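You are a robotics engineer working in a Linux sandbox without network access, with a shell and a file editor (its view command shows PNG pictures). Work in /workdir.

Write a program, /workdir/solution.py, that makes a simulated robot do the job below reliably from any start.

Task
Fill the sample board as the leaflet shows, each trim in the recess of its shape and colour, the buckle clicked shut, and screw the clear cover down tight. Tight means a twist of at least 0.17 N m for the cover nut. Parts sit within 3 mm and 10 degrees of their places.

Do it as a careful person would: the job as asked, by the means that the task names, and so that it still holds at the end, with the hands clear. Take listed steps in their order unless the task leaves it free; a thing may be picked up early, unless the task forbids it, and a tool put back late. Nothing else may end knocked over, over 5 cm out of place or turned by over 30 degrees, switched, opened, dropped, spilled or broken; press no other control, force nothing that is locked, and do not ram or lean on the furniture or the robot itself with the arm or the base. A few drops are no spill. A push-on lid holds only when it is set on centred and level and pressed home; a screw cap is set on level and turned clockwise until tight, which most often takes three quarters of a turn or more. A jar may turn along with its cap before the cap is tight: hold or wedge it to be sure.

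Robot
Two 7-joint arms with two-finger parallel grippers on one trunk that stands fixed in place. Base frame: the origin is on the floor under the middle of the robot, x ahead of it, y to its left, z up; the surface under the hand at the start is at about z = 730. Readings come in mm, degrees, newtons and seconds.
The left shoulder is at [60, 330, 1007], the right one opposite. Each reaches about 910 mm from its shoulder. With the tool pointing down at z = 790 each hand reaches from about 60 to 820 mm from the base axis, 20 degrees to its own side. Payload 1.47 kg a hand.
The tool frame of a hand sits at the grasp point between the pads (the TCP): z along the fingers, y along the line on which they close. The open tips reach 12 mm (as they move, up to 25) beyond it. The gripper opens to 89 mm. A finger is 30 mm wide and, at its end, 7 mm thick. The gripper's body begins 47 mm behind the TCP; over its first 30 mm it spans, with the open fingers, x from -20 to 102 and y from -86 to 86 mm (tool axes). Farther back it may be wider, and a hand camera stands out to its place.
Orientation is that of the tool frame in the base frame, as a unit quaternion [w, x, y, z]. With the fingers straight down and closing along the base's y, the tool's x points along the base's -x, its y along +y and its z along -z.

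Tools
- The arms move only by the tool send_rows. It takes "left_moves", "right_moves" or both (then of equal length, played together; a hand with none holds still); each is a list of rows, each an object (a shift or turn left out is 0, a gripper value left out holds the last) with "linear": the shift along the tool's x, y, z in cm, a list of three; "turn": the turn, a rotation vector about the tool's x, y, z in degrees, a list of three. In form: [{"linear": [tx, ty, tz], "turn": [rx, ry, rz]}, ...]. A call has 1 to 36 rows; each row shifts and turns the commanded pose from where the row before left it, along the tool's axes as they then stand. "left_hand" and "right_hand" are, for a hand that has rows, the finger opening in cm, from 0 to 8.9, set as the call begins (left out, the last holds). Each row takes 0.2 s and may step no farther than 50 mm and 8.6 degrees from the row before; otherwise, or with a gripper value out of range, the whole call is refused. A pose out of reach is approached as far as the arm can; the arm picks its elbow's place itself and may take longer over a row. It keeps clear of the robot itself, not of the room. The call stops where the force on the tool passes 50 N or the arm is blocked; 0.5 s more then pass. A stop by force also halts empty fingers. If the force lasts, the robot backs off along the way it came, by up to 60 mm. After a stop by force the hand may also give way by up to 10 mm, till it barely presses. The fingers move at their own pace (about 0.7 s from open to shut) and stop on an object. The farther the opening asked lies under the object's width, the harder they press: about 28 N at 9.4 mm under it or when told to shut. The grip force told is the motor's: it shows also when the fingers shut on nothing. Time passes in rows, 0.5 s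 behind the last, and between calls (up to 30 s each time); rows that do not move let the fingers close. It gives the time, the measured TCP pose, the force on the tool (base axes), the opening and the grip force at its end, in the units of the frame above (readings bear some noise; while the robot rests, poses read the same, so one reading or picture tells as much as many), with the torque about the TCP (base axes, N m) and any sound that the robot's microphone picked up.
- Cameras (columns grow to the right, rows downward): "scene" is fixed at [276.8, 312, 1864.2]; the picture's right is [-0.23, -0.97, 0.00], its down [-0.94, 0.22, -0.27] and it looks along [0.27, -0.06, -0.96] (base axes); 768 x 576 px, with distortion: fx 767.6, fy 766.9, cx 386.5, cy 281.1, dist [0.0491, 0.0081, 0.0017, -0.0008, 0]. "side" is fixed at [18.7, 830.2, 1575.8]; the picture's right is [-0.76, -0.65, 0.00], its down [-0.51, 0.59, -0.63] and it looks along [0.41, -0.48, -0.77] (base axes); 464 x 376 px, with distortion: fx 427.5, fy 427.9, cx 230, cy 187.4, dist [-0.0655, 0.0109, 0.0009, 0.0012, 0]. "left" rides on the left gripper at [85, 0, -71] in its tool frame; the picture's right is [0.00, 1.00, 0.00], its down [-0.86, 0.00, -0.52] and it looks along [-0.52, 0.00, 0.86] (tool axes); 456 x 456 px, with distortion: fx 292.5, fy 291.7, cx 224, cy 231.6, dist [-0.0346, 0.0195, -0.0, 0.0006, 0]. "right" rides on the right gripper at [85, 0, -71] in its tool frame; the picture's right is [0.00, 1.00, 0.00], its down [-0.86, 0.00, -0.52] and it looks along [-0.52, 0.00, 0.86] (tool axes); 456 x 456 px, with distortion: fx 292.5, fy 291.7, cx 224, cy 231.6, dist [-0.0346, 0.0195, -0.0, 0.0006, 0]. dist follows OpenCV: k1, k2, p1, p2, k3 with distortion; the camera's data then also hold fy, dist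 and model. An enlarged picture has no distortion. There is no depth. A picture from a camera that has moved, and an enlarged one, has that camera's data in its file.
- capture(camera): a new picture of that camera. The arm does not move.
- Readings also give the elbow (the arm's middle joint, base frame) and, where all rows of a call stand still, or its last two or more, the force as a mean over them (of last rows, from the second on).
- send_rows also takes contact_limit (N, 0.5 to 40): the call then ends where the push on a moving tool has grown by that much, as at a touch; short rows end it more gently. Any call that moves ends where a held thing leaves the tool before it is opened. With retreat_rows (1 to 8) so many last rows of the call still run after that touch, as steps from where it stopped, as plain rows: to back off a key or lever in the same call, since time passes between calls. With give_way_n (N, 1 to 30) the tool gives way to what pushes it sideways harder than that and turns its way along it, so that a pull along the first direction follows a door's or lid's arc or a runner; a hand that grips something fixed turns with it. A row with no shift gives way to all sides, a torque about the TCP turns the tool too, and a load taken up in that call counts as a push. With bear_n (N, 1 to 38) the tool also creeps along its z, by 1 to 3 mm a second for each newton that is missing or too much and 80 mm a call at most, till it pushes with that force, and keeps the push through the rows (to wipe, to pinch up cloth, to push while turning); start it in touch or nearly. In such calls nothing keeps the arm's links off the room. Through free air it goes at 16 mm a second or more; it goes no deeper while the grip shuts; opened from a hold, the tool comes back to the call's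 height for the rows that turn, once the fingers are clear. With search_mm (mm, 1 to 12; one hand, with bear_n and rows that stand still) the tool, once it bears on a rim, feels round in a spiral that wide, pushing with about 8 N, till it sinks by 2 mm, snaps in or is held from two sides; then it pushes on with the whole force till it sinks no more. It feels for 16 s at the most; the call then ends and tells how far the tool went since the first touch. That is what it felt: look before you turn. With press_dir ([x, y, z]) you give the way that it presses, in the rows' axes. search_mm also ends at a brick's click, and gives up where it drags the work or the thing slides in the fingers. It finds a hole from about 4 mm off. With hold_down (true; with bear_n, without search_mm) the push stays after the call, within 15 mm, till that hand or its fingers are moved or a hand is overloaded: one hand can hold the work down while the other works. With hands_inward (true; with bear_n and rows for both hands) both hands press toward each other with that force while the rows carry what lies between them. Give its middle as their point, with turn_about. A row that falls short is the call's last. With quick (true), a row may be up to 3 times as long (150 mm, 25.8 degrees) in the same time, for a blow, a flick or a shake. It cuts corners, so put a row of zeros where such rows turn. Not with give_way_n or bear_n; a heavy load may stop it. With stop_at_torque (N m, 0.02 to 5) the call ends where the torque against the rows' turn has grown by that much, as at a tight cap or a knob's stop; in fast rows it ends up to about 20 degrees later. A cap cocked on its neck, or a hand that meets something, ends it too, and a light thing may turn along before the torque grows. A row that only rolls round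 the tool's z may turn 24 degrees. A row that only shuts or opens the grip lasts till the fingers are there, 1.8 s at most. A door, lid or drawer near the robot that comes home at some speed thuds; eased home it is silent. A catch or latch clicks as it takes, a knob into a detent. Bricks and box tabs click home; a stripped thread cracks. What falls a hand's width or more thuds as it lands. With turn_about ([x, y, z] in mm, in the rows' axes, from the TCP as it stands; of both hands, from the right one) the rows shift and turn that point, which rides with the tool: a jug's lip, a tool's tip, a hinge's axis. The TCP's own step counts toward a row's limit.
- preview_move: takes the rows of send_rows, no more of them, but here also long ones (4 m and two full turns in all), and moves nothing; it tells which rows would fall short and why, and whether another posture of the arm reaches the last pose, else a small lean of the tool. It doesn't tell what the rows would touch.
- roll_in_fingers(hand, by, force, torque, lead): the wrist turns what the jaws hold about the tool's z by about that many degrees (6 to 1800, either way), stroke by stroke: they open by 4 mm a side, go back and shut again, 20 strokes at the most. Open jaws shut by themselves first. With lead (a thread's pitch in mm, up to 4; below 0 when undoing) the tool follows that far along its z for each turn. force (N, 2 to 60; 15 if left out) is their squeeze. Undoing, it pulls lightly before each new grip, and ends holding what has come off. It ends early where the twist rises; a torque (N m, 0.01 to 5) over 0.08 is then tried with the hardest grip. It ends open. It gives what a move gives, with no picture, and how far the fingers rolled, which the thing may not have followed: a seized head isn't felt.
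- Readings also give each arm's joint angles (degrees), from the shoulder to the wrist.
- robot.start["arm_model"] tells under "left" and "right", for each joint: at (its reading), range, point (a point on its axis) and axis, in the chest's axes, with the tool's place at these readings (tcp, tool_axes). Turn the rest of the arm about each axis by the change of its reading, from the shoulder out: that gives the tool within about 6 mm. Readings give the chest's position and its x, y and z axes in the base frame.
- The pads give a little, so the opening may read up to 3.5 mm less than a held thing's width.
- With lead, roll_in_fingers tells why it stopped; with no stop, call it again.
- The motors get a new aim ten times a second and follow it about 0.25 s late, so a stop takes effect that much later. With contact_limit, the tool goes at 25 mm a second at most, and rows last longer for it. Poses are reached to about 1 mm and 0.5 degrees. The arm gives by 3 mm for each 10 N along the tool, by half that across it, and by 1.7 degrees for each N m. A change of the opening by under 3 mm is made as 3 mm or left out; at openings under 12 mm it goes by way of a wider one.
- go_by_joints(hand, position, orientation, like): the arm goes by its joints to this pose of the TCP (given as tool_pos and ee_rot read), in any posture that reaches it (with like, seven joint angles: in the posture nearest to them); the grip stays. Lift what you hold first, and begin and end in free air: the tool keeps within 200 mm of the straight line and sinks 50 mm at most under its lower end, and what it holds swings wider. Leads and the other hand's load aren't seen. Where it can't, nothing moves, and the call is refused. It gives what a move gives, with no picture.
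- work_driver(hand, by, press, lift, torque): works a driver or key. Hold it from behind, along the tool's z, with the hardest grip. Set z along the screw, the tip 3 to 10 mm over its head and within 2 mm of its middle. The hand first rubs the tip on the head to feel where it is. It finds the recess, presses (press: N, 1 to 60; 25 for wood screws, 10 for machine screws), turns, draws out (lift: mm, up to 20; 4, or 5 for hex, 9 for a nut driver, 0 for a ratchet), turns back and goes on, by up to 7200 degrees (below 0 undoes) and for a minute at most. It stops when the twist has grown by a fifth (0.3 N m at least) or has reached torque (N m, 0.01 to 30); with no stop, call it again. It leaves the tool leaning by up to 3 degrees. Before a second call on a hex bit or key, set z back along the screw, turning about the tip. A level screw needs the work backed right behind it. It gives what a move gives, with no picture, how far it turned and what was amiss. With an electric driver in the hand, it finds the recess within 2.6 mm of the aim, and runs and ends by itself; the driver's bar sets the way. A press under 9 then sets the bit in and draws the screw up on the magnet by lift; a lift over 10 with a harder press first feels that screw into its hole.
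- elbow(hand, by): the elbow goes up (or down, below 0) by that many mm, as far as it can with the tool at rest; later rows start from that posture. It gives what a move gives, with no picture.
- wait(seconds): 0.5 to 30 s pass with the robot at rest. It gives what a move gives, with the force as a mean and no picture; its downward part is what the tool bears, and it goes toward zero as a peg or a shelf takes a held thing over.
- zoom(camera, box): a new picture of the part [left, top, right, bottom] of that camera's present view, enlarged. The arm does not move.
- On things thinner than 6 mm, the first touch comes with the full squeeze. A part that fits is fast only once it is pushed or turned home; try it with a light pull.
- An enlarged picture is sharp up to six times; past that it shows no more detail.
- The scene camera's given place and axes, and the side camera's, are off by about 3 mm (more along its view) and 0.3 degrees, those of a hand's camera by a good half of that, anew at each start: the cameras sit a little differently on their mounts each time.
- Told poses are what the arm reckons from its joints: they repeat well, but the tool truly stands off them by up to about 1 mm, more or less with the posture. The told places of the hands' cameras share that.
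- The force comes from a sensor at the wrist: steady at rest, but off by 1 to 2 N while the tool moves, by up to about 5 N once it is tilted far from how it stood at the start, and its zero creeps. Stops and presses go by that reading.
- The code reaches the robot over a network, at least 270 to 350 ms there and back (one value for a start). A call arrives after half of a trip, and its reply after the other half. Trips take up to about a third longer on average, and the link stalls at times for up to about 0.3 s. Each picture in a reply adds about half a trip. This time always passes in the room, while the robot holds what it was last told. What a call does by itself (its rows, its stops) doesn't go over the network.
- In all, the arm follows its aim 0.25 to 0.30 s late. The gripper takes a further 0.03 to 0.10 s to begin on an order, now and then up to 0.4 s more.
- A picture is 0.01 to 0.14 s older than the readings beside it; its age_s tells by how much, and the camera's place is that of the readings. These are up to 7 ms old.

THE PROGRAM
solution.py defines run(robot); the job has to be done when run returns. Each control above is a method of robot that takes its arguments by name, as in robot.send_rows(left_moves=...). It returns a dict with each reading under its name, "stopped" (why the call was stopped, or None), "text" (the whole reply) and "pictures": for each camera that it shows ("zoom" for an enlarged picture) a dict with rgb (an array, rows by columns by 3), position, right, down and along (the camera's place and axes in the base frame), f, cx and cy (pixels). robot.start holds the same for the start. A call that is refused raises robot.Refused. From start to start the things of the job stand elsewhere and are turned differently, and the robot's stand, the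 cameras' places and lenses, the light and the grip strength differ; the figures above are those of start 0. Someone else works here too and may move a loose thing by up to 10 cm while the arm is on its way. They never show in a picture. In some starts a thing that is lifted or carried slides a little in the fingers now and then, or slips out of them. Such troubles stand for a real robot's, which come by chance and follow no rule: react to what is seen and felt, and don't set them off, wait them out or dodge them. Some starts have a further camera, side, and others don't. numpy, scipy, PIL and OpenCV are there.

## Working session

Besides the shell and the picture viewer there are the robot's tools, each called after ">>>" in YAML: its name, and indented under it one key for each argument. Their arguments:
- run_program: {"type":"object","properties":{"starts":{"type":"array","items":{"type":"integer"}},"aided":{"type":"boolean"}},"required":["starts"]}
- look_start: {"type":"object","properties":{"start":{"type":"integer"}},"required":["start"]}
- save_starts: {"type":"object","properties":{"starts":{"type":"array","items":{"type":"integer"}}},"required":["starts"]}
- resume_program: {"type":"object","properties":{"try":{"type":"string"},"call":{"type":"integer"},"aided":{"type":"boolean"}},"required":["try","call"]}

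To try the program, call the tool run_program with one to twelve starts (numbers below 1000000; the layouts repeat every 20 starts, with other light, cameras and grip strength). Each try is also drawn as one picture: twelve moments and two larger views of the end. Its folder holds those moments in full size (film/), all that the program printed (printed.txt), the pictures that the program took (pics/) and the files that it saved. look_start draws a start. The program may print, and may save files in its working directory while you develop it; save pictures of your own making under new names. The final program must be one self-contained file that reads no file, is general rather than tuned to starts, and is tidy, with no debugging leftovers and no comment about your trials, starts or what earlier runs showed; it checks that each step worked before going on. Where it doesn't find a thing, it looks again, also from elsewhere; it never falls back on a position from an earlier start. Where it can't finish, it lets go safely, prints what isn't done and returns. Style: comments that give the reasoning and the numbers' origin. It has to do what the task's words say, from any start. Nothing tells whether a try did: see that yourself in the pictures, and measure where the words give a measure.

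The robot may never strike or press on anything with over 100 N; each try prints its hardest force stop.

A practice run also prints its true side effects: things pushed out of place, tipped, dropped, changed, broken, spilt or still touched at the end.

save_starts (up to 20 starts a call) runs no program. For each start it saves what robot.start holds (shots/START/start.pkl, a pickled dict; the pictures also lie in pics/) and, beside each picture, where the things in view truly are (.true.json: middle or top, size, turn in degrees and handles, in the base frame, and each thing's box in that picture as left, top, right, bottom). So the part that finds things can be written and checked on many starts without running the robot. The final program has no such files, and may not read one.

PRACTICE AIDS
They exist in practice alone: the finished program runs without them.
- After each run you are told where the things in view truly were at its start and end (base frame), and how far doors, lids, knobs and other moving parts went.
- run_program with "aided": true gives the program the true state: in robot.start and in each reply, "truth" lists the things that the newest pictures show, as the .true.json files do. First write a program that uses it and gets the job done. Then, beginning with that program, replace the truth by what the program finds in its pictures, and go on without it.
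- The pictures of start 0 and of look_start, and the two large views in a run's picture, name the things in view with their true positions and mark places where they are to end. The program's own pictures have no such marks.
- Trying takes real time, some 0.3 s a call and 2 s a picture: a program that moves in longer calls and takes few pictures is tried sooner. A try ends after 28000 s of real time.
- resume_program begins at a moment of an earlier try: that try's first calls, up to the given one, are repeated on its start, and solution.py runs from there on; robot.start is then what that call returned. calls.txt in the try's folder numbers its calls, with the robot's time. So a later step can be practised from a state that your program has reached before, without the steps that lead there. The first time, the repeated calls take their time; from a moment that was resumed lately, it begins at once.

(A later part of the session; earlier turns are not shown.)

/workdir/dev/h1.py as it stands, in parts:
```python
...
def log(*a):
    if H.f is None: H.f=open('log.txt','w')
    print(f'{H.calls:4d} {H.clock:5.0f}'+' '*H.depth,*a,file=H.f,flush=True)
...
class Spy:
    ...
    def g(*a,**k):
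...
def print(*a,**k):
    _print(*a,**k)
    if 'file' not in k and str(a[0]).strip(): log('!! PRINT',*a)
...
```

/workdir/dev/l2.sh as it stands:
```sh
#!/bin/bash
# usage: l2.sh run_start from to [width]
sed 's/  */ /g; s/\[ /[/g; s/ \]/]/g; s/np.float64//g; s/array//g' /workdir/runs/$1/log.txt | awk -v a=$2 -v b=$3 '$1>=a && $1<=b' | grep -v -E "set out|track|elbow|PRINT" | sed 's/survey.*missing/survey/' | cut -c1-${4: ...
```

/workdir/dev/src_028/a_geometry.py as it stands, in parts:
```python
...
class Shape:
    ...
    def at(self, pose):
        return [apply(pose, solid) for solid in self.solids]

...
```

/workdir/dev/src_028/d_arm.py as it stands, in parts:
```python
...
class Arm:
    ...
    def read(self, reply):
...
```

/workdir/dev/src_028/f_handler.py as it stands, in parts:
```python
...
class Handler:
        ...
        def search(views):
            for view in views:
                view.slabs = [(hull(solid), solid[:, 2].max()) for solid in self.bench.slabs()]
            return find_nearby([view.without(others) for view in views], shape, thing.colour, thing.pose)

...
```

```bash
cd /workdir && dev/l2.sh 028_start61 935 1136 | grep -v recheck | head -50; grep -h "toggle" runs/028_start71/log.txt | sed 's/  */ /g' | cut -c1-170;  grep -h -A1 "widen" runs/028_start71/log.txt | cut -c1-150
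```

```text
 935 1897 lower [0.28 0.24 -0.44] 0.2 F [0. -0.9 0.7]
 940 1904 SEATED purple toggle [0.08 0.2 -0.34] yaw 176.2 tilt 0.6 truth err [-1.07 -0.33 -0.26] -1 tilt 0 sup [0.9] view 201
 944 1915 locate orange toggle [250.82 -136.95 0.08] yaw -38.0 tilt 0.0 moved [0.3 0.13 0.08] truth err [-1.18 0.05 0.08] -2 tilt 0 sup [0.11, 0.19, 0.2, 0.87] view 203
 948 1924 take orange toggle left square polar [-68. 504. 34. 165. 0. 0.] gap 27 14.9 14.8 27.7 N held [0.95 0. 33.44] F [0.2 -1.1 0.5] sup [0.98] view 204
 950 1930 !! stopped send_rows stopped in row 16 (left hand): the held thing left the tool; the commanded pose is now the measured one
 950 1930 !! SETBACK in pass_over the orange toggle has slipped sup [] view 204
 950 1930 !! goal [357.43 254.49 63.53] yaw 44.7 tilt 179.9 at [374.2 176.7 83.3] yaw 56.2 tilt 179.6 [11.5 -6.5 14.8 153. 3.5 33.1 -100.5]
 950 1930 emptied [('orange toggle', 0.0)]
 961 1939 survey [] sup [0.84, 0.91, 0.71] view 205
 967 1961 locate orange toggle [363.34 196.01 22.19] yaw 21.6 tilt 90.0 moved [-0.56 0.21 -0.31] truth err [-0.58 -0.19 -0.81] 90 tilt 90 sup [0.13, 0.19, 0.76, 0.76] vie
 971 1970 take orange toggle left rough polar [-22. 352. 43. 194. -0. 0.] gap 30 23.9 14.8 27.7 N held [-22.25 6.19 20.94] F [0.4 -1.3 0.9] sup [0.89] view 208
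 972 1972 !! SETBACK in take the orange toggle has slipped sup [] view 208
 975 1979 emptied [('orange toggle', 14.8)]
 986 1987 survey [] sup [0.85, 0.91, 0.78] view 209
 992 2009 locate orange toggle [228.59 22.01 7.06] yaw -8.8 tilt 90.0 moved [0. 0.23 -0.44] truth err [-0.56 0.01 0.06] 89 tilt 90 sup [0.1, 0.15, 0.2, 0.81] view 211
 996 2017 take orange toggle left swing polar [-58. 366. 27. 230. -4. 3.] gap 27 15.0 14.8 27.9 N held [-22.78 0. 22.36] F [0.3 -1.2 0.2] sup [0.87] view 212
1000 2028 lower [-1.99 0.33 5.89] 0.1 F [-0.1 -0.8 0.4]
1002 2030 aside [242.11 18.28 1.7] yaw 30.8 tilt 15.0
1006 2039 locate orange toggle [240.68 17.53 0.07] yaw -68.0 tilt 0.0 moved [-3.81 -2.58 0.07] truth err [-0.32 -0.47 0.07] 1 tilt 0 sup [0.1, 0.19, 0.17, 0.85] view 214
1010 2053 take orange toggle left square polar [-60. 361. 34. 307. -0. -0.] gap 27 14.9 14.8 28.7 N held [0.03 -0. 35.45] F [0.2 -1.4 0.5] sup [0.96] view 215
1012 2057 !! stopped send_rows stopped in row 6 (left hand): the held thing left the tool; the commanded pose is now the measured one
1012 2057 !! SETBACK in pass_over the orange toggle has slipped sup [] view 215
1012 2057 !! goal [356.99 253.51 65.45] yaw -135.2 tilt 179.8 at [332.6 145.9 86.6] yaw -125.5 tilt 179.7 [43.1 -10.8 -9.6 156.9 -2.8 33.6 90.4]
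1012 2057 emptied [('orange toggle', 0.0)]
1023 2064 survey [] sup [0.85, 0.91, 0.74] view 216
1029 2085 locate orange toggle [220.88 208.48 7.78] yaw 2.4 tilt 90.0 moved [0.17 -0.17 0.28] truth err [-0.13 0.02 -0.22] 89 tilt 90 sup [0.15, 0.2, 0.78, 0.78] view 218
1033 2093 take orange toggle left rough polar [-36. 208. 31. 218. -9. 12.] gap 25 15.0 14.8 28.4 N held [-1.62 -0. 24.21] F [0.1 -1.4 0.5] sup [0.78] view 219
1037 2104 lower [-0.06 -0.09 -0.96] 0.0 F [0.2 -1. 0.3]
1039 2106 aside [248.19 32.6 7.5] yaw -104.2 tilt 90.0
1043 2116 locate orange toggle [248.12 33.61 7.66] yaw -103.9 tilt 90.0 moved [-0.15 0.04 0.16] truth err [-1. -0.01 0.66] -90 tilt 90 sup [0.14, 0.2, 0.8, 0.8] view 221
1047 2124 take orange toggle left swing polar [-60. 368. 28. 136. 3. 4.] gap 27 15.0 14.8 28.1 N held [-21.94 -0. 22.37] F [0.3 -1. 0.2] sup [0.96] view 222
1051 2135 lower [-2.04 0.49 8.08] 0.2 F [-0.2 -0.4 0.2]
1053 2138 aside [242.11 18.28 1.7] yaw 30.8 tilt 15.0
1057 2147 locate orange toggle [242.4 18.4 -0.2] yaw 21.0 tilt 0.0 moved [-2.43 -2.07 -0.2] truth err [-0.6 -0.6 -0.2] 1 tilt 0 sup [0.11, 0.2, 0.2, 0.85] view 224
1061 2156 take orange toggle left square polar [-60. 361. 34. 111. 0. 0.] gap 27 15.0 14.8 27.6 N held [-0.45 -0. 33.51] F [0. -1.1 0.3] sup [0.98] view 225
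1066 2169 hold [-0.09 0.05 -0.01] [0.06 0.17 0.] truth err [0.47 -0.41 0.75] 2 tilt 0 sup [0.99] view 227
1068 2175 lower [-0.01 0.58 -0.93] 0.1 F [0.5 -1.2 0.3]
1073 2182 SEATED orange toggle [-0.53 -0.07 -0.74] yaw 176.2 tilt 0.7 truth err [-0.07 -1.01 -0.15] -2 tilt 0 sup [0.95] view 229
1081 2205 locate buckle plug [545.37 -208.42 12.06] yaw -86.6 tilt 0.0 moved [1.2 1.3 0.06] sup [0.19, 0.19, 0.78, 0.78] view 231
1085 2213 take buckle plug right square polar [12. 497. 38. 262. -0. 0.] gap 44 31.8 32.0 27.7 N held [20.42 0. 26.12] F [-1.4 -0.1 -0.3] sup [0.86] view 232
1089 2224 lower [-0.09 -0.17 0.04] 0.1 F [-1.9 -0.1 1.3]
1091 2226 aside [320. -205. 0.] yaw 160.7 tilt 0.0
1099 2246 locate buckle plug [319.04 -205.2 -0.76] yaw 160.6 tilt 0.0 moved [-1.1 -0.33 -0.76] sup [0.18, 0.18, 0.74, 0.74] view 234
1103 2253 take buckle plug left square polar [-66. 581. 25. 226. -0. 0.] gap 44 31.8 32.0 27.3 N held [20.58 0. 26.49] F [0.6 -0.9 0.5] sup [0.86] view 235
1107 2259 hold [0.39 0.07 -0.] [0.09 -0.08 -0.17] sup [0.84] view 237
1109 2266 lower [0.61 0.31 -2.27] 0.1 F [0.8 -1. 0.3]
1114 2280 pushed [19.08 -0.23 30.41] [0.7 -0.8 0.] None
1119 2286 plug offset 18.73 gap before (32.0, 27.6, ([0.8, -1. , 0.3])) [18.71 0.26 3.19] yaw -0.8 tilt 2.1 sup [0.58, 0.75] view 239
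1123 2296 !! heard: snap
1130 2305 plug offset 15.96 gap before (58.9, 27.8, ([0.4, -1.2, 0.1])) [16.72 0.16 3.42] yaw 0.4 tilt 0.8 sup [0.73, 0.71] view 241
 371 743 locate pink toggle [ 589.93 -130.97 0.38] yaw -79.0 tilt 0.0 moved [-0.24 0.64 0.38] truth err [-0.07 0.03 0.38] -6 tilt 0 sup [0.1, 0.16, 0.18, 0.9] view 107
 375 752 take pink toggle left square polar [-41. 702. 34. 97. 0. 0.] gap 27 14.9 14.8 27.5 N held [ 0.63 0. 34.39] F [-0.8 0.2 0. ] sup [0.97] view 108
 407 800 SEATED pink toggle [-0.19 -0.34 -0.75] yaw 5.2 tilt 0.8 truth err [-0.12 0.42 -0.52] -3 tilt 0 sup [0.76] view 112
 411 810 locate purple toggle [ 286.24 -269.37 -0.39] yaw -71.0 tilt 0.0 moved [ 0.63 0.11 -0.39] truth err [ 0.24 -0.37 -0.39] -1 tilt 0 sup [0.19, 0.19, 0.79, 0.79] vie
 415 821 take purple toggle left square polar [-69. 641. 34. 118. 0. 0.] gap 27 15.0 14.8 28.1 N held [ 0.05 0. 33.65] F [-0.1 -0.2 -0.1] sup [0.95] view 115
 429 844 SEATED purple toggle [ 0.12 0.29 -0.24] yaw 176.3 tilt 0.3 truth err [-0.24 -0.9 0.43] -1 tilt 0 sup [0.92] view 119
 437 868 locate orange toggle [ 613.88 -212.74 2.29] yaw -31.0 tilt 0.0 moved [1.09 1.01 2.29] truth err [0.88 0.26 2.29] 0 tilt 0 sup [0.08, 0.19, 0.2, 0.86] view 121
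 441 878 take orange toggle right square polar [ 12. 566. 36. 167. 0. 0.] gap 27 15.0 14.8 28.0 N held [-0.47 0. 34. ] F [ 0.2 -0.2 0.1] sup [0.97] view 122
 455 911 locate orange toggle [ 319.9 -205.31 0.18] yaw -51.0 tilt 0.0 moved [-1.16 -0.54 0.18] truth err [-0.1 -0.31 0.18] -1 tilt 0 sup [0.12, 0.19, 0.2, 0.88] view 124
 459 920 take orange toggle left square polar [-64. 595. 34. 73. 0. -0.] gap 27 15.0 14.8 27.6 N held [ 0.68 -0. 33.53] F [-0.2 -0.4 -0.2] sup [0.96] view 125
 471 948 SEATED orange toggle [ 0.01 -0.79 -0.82] yaw 2.5 tilt 0.5 truth err [ 0.27 -0.64 -0.53] 1 tilt 0 sup [0.91] view 129
 125   262 !! widen [134.42  44.08  34.5 ] [-0.2 -1.4  0.6]
 137   275 recheck lost ['red rope lock'] board False
```

```bash
cd /workdir && cat > dev/sl.py <<'EOF'
import glob,re,sys,numpy as np
num=lambda s:np.array([float(x) for x in re.search(r'\[([^\]]*)\]',s).group(1).split()])
for f in sorted(sum((glob.glob(f'runs/{p}*/log.txt') for p in sys.argv[1:]),[])):
    L=open(f).read().splitlines(); took=None; loc=None
    for i,l in enumerate(L):
        if ' locate ' in l and 'SETBACK' not in l: loc=num(l)
        if re.search(r' take .* (left|right) ',l): took=l
        if 'emptied' in l and re.search(r', (0\.\d|1\.\d)\)',l) and not any('DROP' in x for x in L[i-6:i]):
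            name=re.search(r"\('([^']*)'",l).group(1); g=[x for x in L[i-4:i] if '!! goal' in x]; at=num(g[0].split(' at ')[1]) if g else None
            row=[re.search(r'row (\d+)',x).group(1) for x in L[i-6:i] if 'left the tool' in x]
            nx=next((x for x in L[i:] if f'locate {name}' in x and 'SETB' not in x),None)
            print(f[5:16],name[:14].ljust(14),'row',*row,'dt',int(l.split()[1])-int(took.split()[1]),'gone',None if at is None else round(np.linalg.norm((at-loc)[:2])),'at',None if at is None else at.round(),'->',nx and ((num(nx)-(0 if at is None else at*(1,1,0))).round().tolist(),re.search(r'tilt (\S+)',nx).group(1)))
EOF
python3 dev/sl.py 022 023 024 025 026 027 028; dev/l2.sh 028_start63 425 470 | grep -v check
```

```text
026_start51 yellow rope lo row 13 dt 5 gone 245 at [473. 137.  66.] -> ([-38.0, -30.0, 16.0], '0.0')
027_start51 white rope loc row 21 dt 7 gone 257 at [467. 156.  65.] -> ([-23.0, -11.0, 16.0], '0.0')
027_start51 buckle socket  row 5 dt 3 gone 40 at [286. -23.  87.] -> None
027_start53 38 mm ladder b row 11 dt 4 gone 292 at [471. 304.  56.] -> ([-24.0, -68.0, 15.0], '0.0')
027_start56 20 mm ladder b row dt 2 gone None at None -> ([444.0, -55.0, 0.0], '0.0')
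027_start56 purple toggle  row 2 dt 11 gone 282 at [506. 320.  63.] -> None
028_start60 red rope lock  row 17 dt 6 gone 259 at [554. 260.  64.] -> ([-28.0, -50.0, 15.0], '0.0')
028_start60 red rope lock  row 8 dt 4 gone 154 at [589. 351.  58.] -> ([-20.0, 6.0, 15.0], '0.0')
028_start60 far cover nut  row 3 dt 3 gone 18 at [388. 271.  86.] -> ([-5.0, 5.0, 1.0], '0.0')
028_start61 orange toggle  row 16 dt 6 gone 337 at [374. 177.  83.] -> ([-11.0, 19.0, 22.0], '90.0')
028_start61 orange toggle  row 6 dt 4 gone 158 at [333. 146.  87.] -> ([-112.0, 63.0, 8.0], '90.0')
028_start64 25 mm strap ri row dt 2 gone None at None -> ([629.0, -112.0, 16.0], '15.0')
028_start64 purple toggle  row 10 dt 4 gone 84 at [442. 149.  62.] -> ([-25.0, -20.0, 8.0], '90.0')
028_start64 purple toggle  row 14 dt 5 gone 117 at [464. 210.  70.] -> None
028_start66 blue rope lock row 7 dt 4 gone 120 at [ 457. -259.   55.] -> ([18.0, -20.0, 1.0], '0.0')
028_start66 white rope loc row 21 dt 7 gone 277 at [553. 140.  65.] -> ([-7.0, -13.0, 15.0], '0.0')
028_start66 pink toggle    row 16 dt 6 gone 97 at [466. -35.  61.] -> ([-4.0, -35.0, 7.0], '90.0')
028_start66 pink toggle    row 29 dt 8 gone 181 at [335.  59.  45.] -> ([5.0, -6.0, -0.0], '0.0')
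028_start67 green rope loc row 7 dt 3 gone 164 at [567. -47.  68.] -> ([-73.0, -9.0, 0.0], '0.0')
028_start67 25 mm ladder b row 1 dt 2 gone None at None -> ([527.0, -107.0, 16.0], '19.5')
028_start67 white rope loc row 6 dt 3 gone 42 at [431. -10.  51.] -> ([-37.0, -5.0, 1.0], '0.0')
028_start68 buckle plug    row 8 dt 5 gone 199 at [420. -41.  58.] -> ([49.0, -70.0, 18.0], '21.2')
028_start71 red rope lock  row 16 dt 6 gone 139 at [424.  24.  64.] -> ([-15.0, -42.0, 20.0], '90.4')
 435 862 !! SETBACK in measure_cover the cover is not where it was sup [0.18, 0.23] view 135
 446 873 survey [] sup [0.73, 0.91, 0.73] view 136
 458 900 board [415.08 250.17 0.94] yaw -89.9 tilt 0.0 sup [0.84, 0.87] view 138
 468 913 cover [413.38 247.52 33.63] yaw 79.0 tilt 5.5 rel [2.64 -1.7 32.69] yaw 168.9 tilt 5.5 sup [0.73, 0.79, 0.83, 0.86] view 140
```

```bash
cd /workdir && cat > solution.py <<'EOF'
import numpy as np
from scipy.spatial.transform import Rotation
def run(robot):
    s=robot.start; w,x,y,z=s['left_ee_rot']; R=Rotation.from_quat([x,y,z,w]).as_matrix(); p=np.array(s['left_tool_pos'])
    print(p)
    goal=np.array([506,316,0.]) if p[0]>350 else np.array([357,250,0.])
    d=(goal-p)*(1,1,0); n=int(np.linalg.norm(d)/12); up=(730+(70 if p[0]>350 else 86))-p[2]
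    rows=[{'linear':(R.T@np.array([0,0,up/2])/10).tolist()}]*2+[{'linear':(R.T@d/n/10).tolist()}]*n
    r=robot.send_rows(left_moves=rows); print(r['stopped'],r['left_tool_pos'],r['left_finger_gap'],[l for l in r['text'].splitlines() if 'heard' in l])
    robot.wait(seconds=3); r=robot.capture(camera='left')
    t=r['truth']; t=t if isinstance(t,list) else t['things']
    print([(k['centre'],k['tilt']) for k in t if 'toggle' in k['name']])
EOF
```

```text
(no output)
```

>>> resume_program:
  try: "028_start64"
  call: 462
  aided: true

```text
start 64: the program ran to its end; ended at 979 s after 3 calls; force stops 0; side effects: sb toggle1 is still touched; picture: runs/029_start64/film.png
truly, at the start (base frame, mm): sample rope lock middle [402.0, 140.0, 736.0], turned -158.0 degrees; sample rope lock middle [759.0, -118.0, 736.0], turned 90.0 degrees; sample rope lock middle [398.0, -37.0, 736.0], turned -20.0 degrees; sample rope lock middle [375.0, 33.0, 736.0], turned 88.0 degrees; sample rope lock middle [540.0, -222.0, 736.0], turned 86.0 degrees; narrow ladder buckle middle [545.0, -50.0, 753.0], turned -90.0 degrees; medium ladder buckle middle [545.0, -110.0, 753.0], turned -90.0 degrees; wide ladder buckle middle [545.0, 25.0, 753.0], turned -90.0 degrees; narrow strap ring middle [610.0, 35.0, 752.0], turned -90.0 degrees; medium strap ring middle [610.0, -110.0, 752.0], turned -90.0 degrees; wide strap ring middle [610.0, -35.0, 752.0], turned -90.0 degrees; barrel toggle middle [465.0, 32.0, 743.0], turned -106.0 degrees; barrel toggle middle [390.0, 83.0, 743.0], turned 50.0 degrees; barrel toggle middle [496.0, -79.0, 743.0], turned -99.0 degrees; buckle socket middle [420.0, -154.0, 737.0], turned 16.0 degrees; board cover middle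 [584.0, 568.0, 743.0], turned 1.0 degrees
truly, at the end (base frame, mm): sample rope lock middle [639.0, 350.0, 748.0], turned -90.0 degrees; sample rope lock middle [638.0, 300.0, 748.0], turned -89.0 degrees; sample rope lock middle [639.0, 250.0, 748.0], turned -89.0 degrees; sample rope lock middle [638.0, 201.0, 748.0], turned -90.0 degrees; sample rope lock middle [639.0, 150.0, 748.0], turned -89.0 degrees; narrow ladder buckle middle [577.0, 368.0, 746.0], turned -90.0 degrees; medium ladder buckle middle [576.0, 330.0, 746.0], turned -89.0 degrees; wide ladder buckle middle [577.0, 282.0, 746.0], turned -90.0 degrees; narrow strap ring middle [576.0, 228.0, 745.0], turned -90.0 degrees; medium strap ring middle [577.0, 189.0, 745.0], turned -89.0 degrees; wide strap ring middle [577.0, 140.0, 745.0], turned -89.0 degrees; barrel toggle middle [465.0, 32.0, 743.0], turned -106.0 degrees; barrel toggle middle [508.0, 316.0, 778.0], turned 79.0 degrees; barrel toggle middle [507.0, 278.0, 755.0], turned 91.0 degrees; buckle socket middle [507.0, 208.0, 749.0], turned 0.0 degrees; board cover middle [584.0, 568.0, 743.0], turned 1.0 degrees
[392.7 117.  778.9]
None [507.7, 315.4, 799.8] 14.7 []
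[([465.0, 32.0, 743.0], 0), ([508.0, 316.0, 778.0], 0), ([507.0, 278.0, 755.0], 0)]
```

>>> resume_program:
  try: "028_start61"
  call: 1011
  aided: true

```text
start 61: the program ran to its end; ended at 2062 s after 3 calls; force stops 0; side effects: none; picture: runs/030_start61/film.png
truly, at the start (base frame, mm): sample rope lock middle [226.0, -8.0, 736.0], turned 114.0 degrees; sample rope lock middle [346.0, -264.0, 736.0], turned 96.0 degrees; sample rope lock middle [316.0, -168.0, 736.0], turned -29.0 degrees; sample rope lock middle [262.0, -337.0, 736.0], turned -152.0 degrees; sample rope lock middle [299.0, -57.0, 736.0], turned 68.0 degrees; narrow ladder buckle middle [417.0, -152.0, 753.0], turned -87.0 degrees; medium ladder buckle middle [420.0, -212.0, 753.0], turned -87.0 degrees; wide ladder buckle middle [412.0, -77.0, 753.0], turned -87.0 degrees; narrow strap ring middle [476.0, -63.0, 752.0], turned -87.0 degrees; medium strap ring middle [485.0, -208.0, 752.0], turned -87.0 degrees; wide strap ring middle [481.0, -133.0, 752.0], turned -87.0 degrees; barrel toggle middle [252.0, -137.0, 743.0], turned -36.0 degrees; barrel toggle middle [322.0, -27.0, 743.0], turned -14.0 degrees; barrel toggle middle [316.0, -239.0, 743.0], turned -150.0 degrees; buckle socket middle [244.0, -168.0, 737.0], turned 7.0 degrees; board cover middle [379.0, 447.0, 743.0], turned 3.0 degrees
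truly, at the end (base frame, mm): sample rope lock middle [489.0, 250.0, 748.0], turned -90.0 degrees; sample rope lock middle [488.0, 200.0, 748.0], turned -90.0 degrees; sample rope lock middle [489.0, 150.0, 748.0], turned -90.0 degrees; sample rope lock middle [247.0, -280.0, 736.0], turned -72.0 degrees; sample rope lock middle [489.0, 51.0, 748.0], turned -89.0 degrees; narrow ladder buckle middle [427.0, 268.0, 746.0], turned -89.0 degrees; medium ladder buckle middle [427.0, 229.0, 746.0], turned -90.0 degrees; wide ladder buckle middle [427.0, 183.0, 746.0], turned -90.0 degrees; narrow strap ring middle [427.0, 128.0, 745.0], turned -90.0 degrees; medium strap ring middle [427.0, 88.0, 745.0], turned -90.0 degrees; wide strap ring middle [428.0, 39.0, 745.0], turned -90.0 degrees; barrel toggle middle [261.0, 56.0, 743.0], turned 102.0 degrees; barrel toggle middle [357.0, 217.0, 755.0], turned -93.0 degrees; barrel toggle middle [357.0, 178.0, 755.0], turned 90.0 degrees; buckle socket middle [357.0, 108.0, 749.0], turned 0.0 degrees; board cover middle [379.0, 447.0, 743.0], turned 3.0 degrees
[240.8  17.4 780.8]
stopped in row 8 (left hand): the held thing left the tool; the commanded pose is now the measured one [271.4, 79.6, 816.2] 0.0 []
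[([261.0, 56.0, 743.0], 0), ([357.0, 217.0, 755.0], 0), ([357.0, 178.0, 755.0], 0)]
```

```bash
cd /workdir && dev/l2.sh 028_start63 395 490 200 | grep -v " check "; for s in 60 62 65 66 67 68 69 70 71; do grep -A8 "take cover" runs/028_start$s/log.txt | grep -E "hold|lower" | head -4 | sed 's/  */ /g' | cut -c1-110; done
```

```text
 400 807 board [414.97 250.16 1.] yaw -89.9 tilt 0.0 sup [0.96, 0.97] view 129
 400 807 DONE check_trims
 410 822 cover [421.33 538.59 1.09] yaw 172.7 tilt 0.0 rel [-288.42 6.67 0.09] yaw -97.3 tilt 0.0 sup [0.76, 0.79, 0.82, 0.83] view 131
 414 832 take cover left square polar [30. 417. 33. 323. 0. -0.] gap 40 24.0 23.9 23.6 N held [0.1 0. 32.31] F [-0.5 -0.6 0.4] sup [0.7] view 132
 420 838 hold [0.46 0.12 0.07] [-0.01 -12.8 -12.7] sup [0.96] view 133
 422 847 lower [-0.18 -0.82 -3.39] -0.2 F [0.2 0.4 -0.6]
 435 862 !! SETBACK in measure_cover the cover is not where it was sup [0.18, 0.23] view 135
 446 873 recheck lost [] board True
 446 873 survey [] sup [0.73, 0.91, 0.73] view 136
 458 900 board [415.08 250.17 0.94] yaw -89.9 tilt 0.0 sup [0.84, 0.87] view 138
 468 913 cover [413.38 247.52 33.63] yaw 79.0 tilt 5.5 rel [2.64 -1.7 32.69] yaw 168.9 tilt 5.5 sup [0.73, 0.79, 0.83, 0.86] view 140
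 472 928 take cover left square polar [-13. 366. 65. 272. -1. 5.] gap 40 24.0 23.9 23.5 N held [0.01 0. 32.11] F [0.3 -0.3 -0.1] sup [0.68] view 141
 476 939 lower [-0.3 -0.02 0.79] -0.2 F [-0.3 0. -3.2]
 482 950 SEATED green rope lock [0.89 0.12 -0.6] yaw -0.5 tilt 1.4 truth err [-0.35 -0.48 -0.33] -0 tilt 0 sup [0.8] view 143
 486 960 SEATED 38 mm strap ring [-0.2 -0.01 -0.33] yaw 0.3 tilt 0.1 truth err [0.24 0.35 0.59] 0 tilt 0 sup [0.83] view 145
 490 968 SEATED 25 mm strap ring [0.81 0.1 -0.31] yaw 0.4 tilt 0.4 truth err [0.05 0.6 0.31] 0 tilt 0 sup [0.89] view 147
 486 995 hold [-0.01 0.01 0.11] [ 0.01 -0.45 0.1 ] sup [0.67] view 146
 488 1004 lower [-0.01 0.6 -0.44] 0.2 F [-0.2 -0.7 -1.5]
 477 948 hold [-0.02 0.01 -0.01] [-0.13 -0.6 0.08] sup [0.78] view 144
 479 956 lower [-0.65 -0.16 -0.3 ] 0.3 F [ 0.2 -0.1 -1.9]
 504 1000 hold [ 0.16 -0.03 0. ] [ 0.01 0.12 -0. ] sup [0.86, 0.86] view 151
 506 1005 lower [ 0.7 -0.23 0.1 ] 0.1 F [-0.2 0. 0.4]
 499 1006 hold [-0.01 0.03 0.17] [-0.18 -0.47 -0.03] sup [0.76] view 148
 501 1014 lower [-0.52 0.19 -0.04] 0.0 F [-0.9 -0.5 -1.7]
 526 1055 hold [-0.43 -0.04 -0.01] [ 0.06 -0.36 0. ] sup [0.77, 0.9] view 155
 528 1061 lower [-0.17 -0.13 0.66] -0.0 F [-1.1 0. 1.2]
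 717 1542 hold [-0.01 -0.02 0.07] [-0.19 -0.7 0.15] sup [0.71] view 176
 719 1551 lower [-0.06 -0.02 0.24] 0.0 F [ 0.8 0.8 -1.3]
 743 1591 hold [ 0.05 0.02 -0. ] [ 0.14 0.14 -0. ] sup [0.75, 0.91] view 183
 745 1598 lower [ 0.41 0.08 -0.08] 0.2 F [2.1 0.4 5.5]
 650 1351 hold [-0.15 0.04 0.07] [ 0.07 -0.62 3.44] sup [0.85] view 174
 652 1359 lower [ 0.73 -0.15 0.04] -0.3 F [-0.4 0.1 -0.8]
 677 1406 hold [-0.09 0.01 -0.01] [ 0.01 -0.37 0. ] sup [0.73, 0.92] view 181
 679 1412 lower [ 0.22 -0.02 0.34] 0.1 F [-0.3 0.8 1.2]
 546 1144 hold [-0.02 -0.03 0.06] [ 0.01 -0.63 -0.12] sup [0.74] view 157
 548 1153 lower [-0.69 -0.31 -0.78] -0.0 F [-0.2 0.1 -2.6]
 572 1195 hold [-0.03 0.07 -0.01] [ 0. -0.45 -0. ] sup [0.77, 0.87] view 164
 574 1201 lower [-0.08 0. 0.25] 0.2 F [0.2 0. 0.6]
 445 921 hold [-0.04 -0.11 1.28] [-1.2 0.3 -0.39] sup [0.7] view 138
 447 929 lower [-0.14 -0.76 0.45] -0.0 F [-0.9 0.5 -2.3]
 472 979 hold [ 0.17 0.01 -0.02] [-0. -0.5 0. ] sup [0.68, 0.9] view 145
 544 1184 hold [-0.03 -0.14 1.05] [-0.69 0.18 -0.48] sup [0.68] view 148
 546 1191 lower [0.55 0.32 5.9 ] -0.1 F [ 0.8 -1.6 -3.1]
 551 1192 hold [-0.12 -0.13 -0. ] [-0.48 -2.33 -0.21] sup [0.73] view 149
 553 1201 lower [-0.83 0.12 -0.59] 0.1 F [-0.4 -0.6 -1.7]
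 562 1119 hold [-0. 0.01 0.54] [ 0.08 -0.95 -2.06] sup [0.73] view 149
 564 1127 lower [-0.33 -0.62 -0.17] -0.2 F [-0.4 -0.3 -2.6]
 589 1168 hold [-0.73 -0.02 -0.02] [-0.13 -0.59 -0. ] sup [0.88, 0.79] view 156
```

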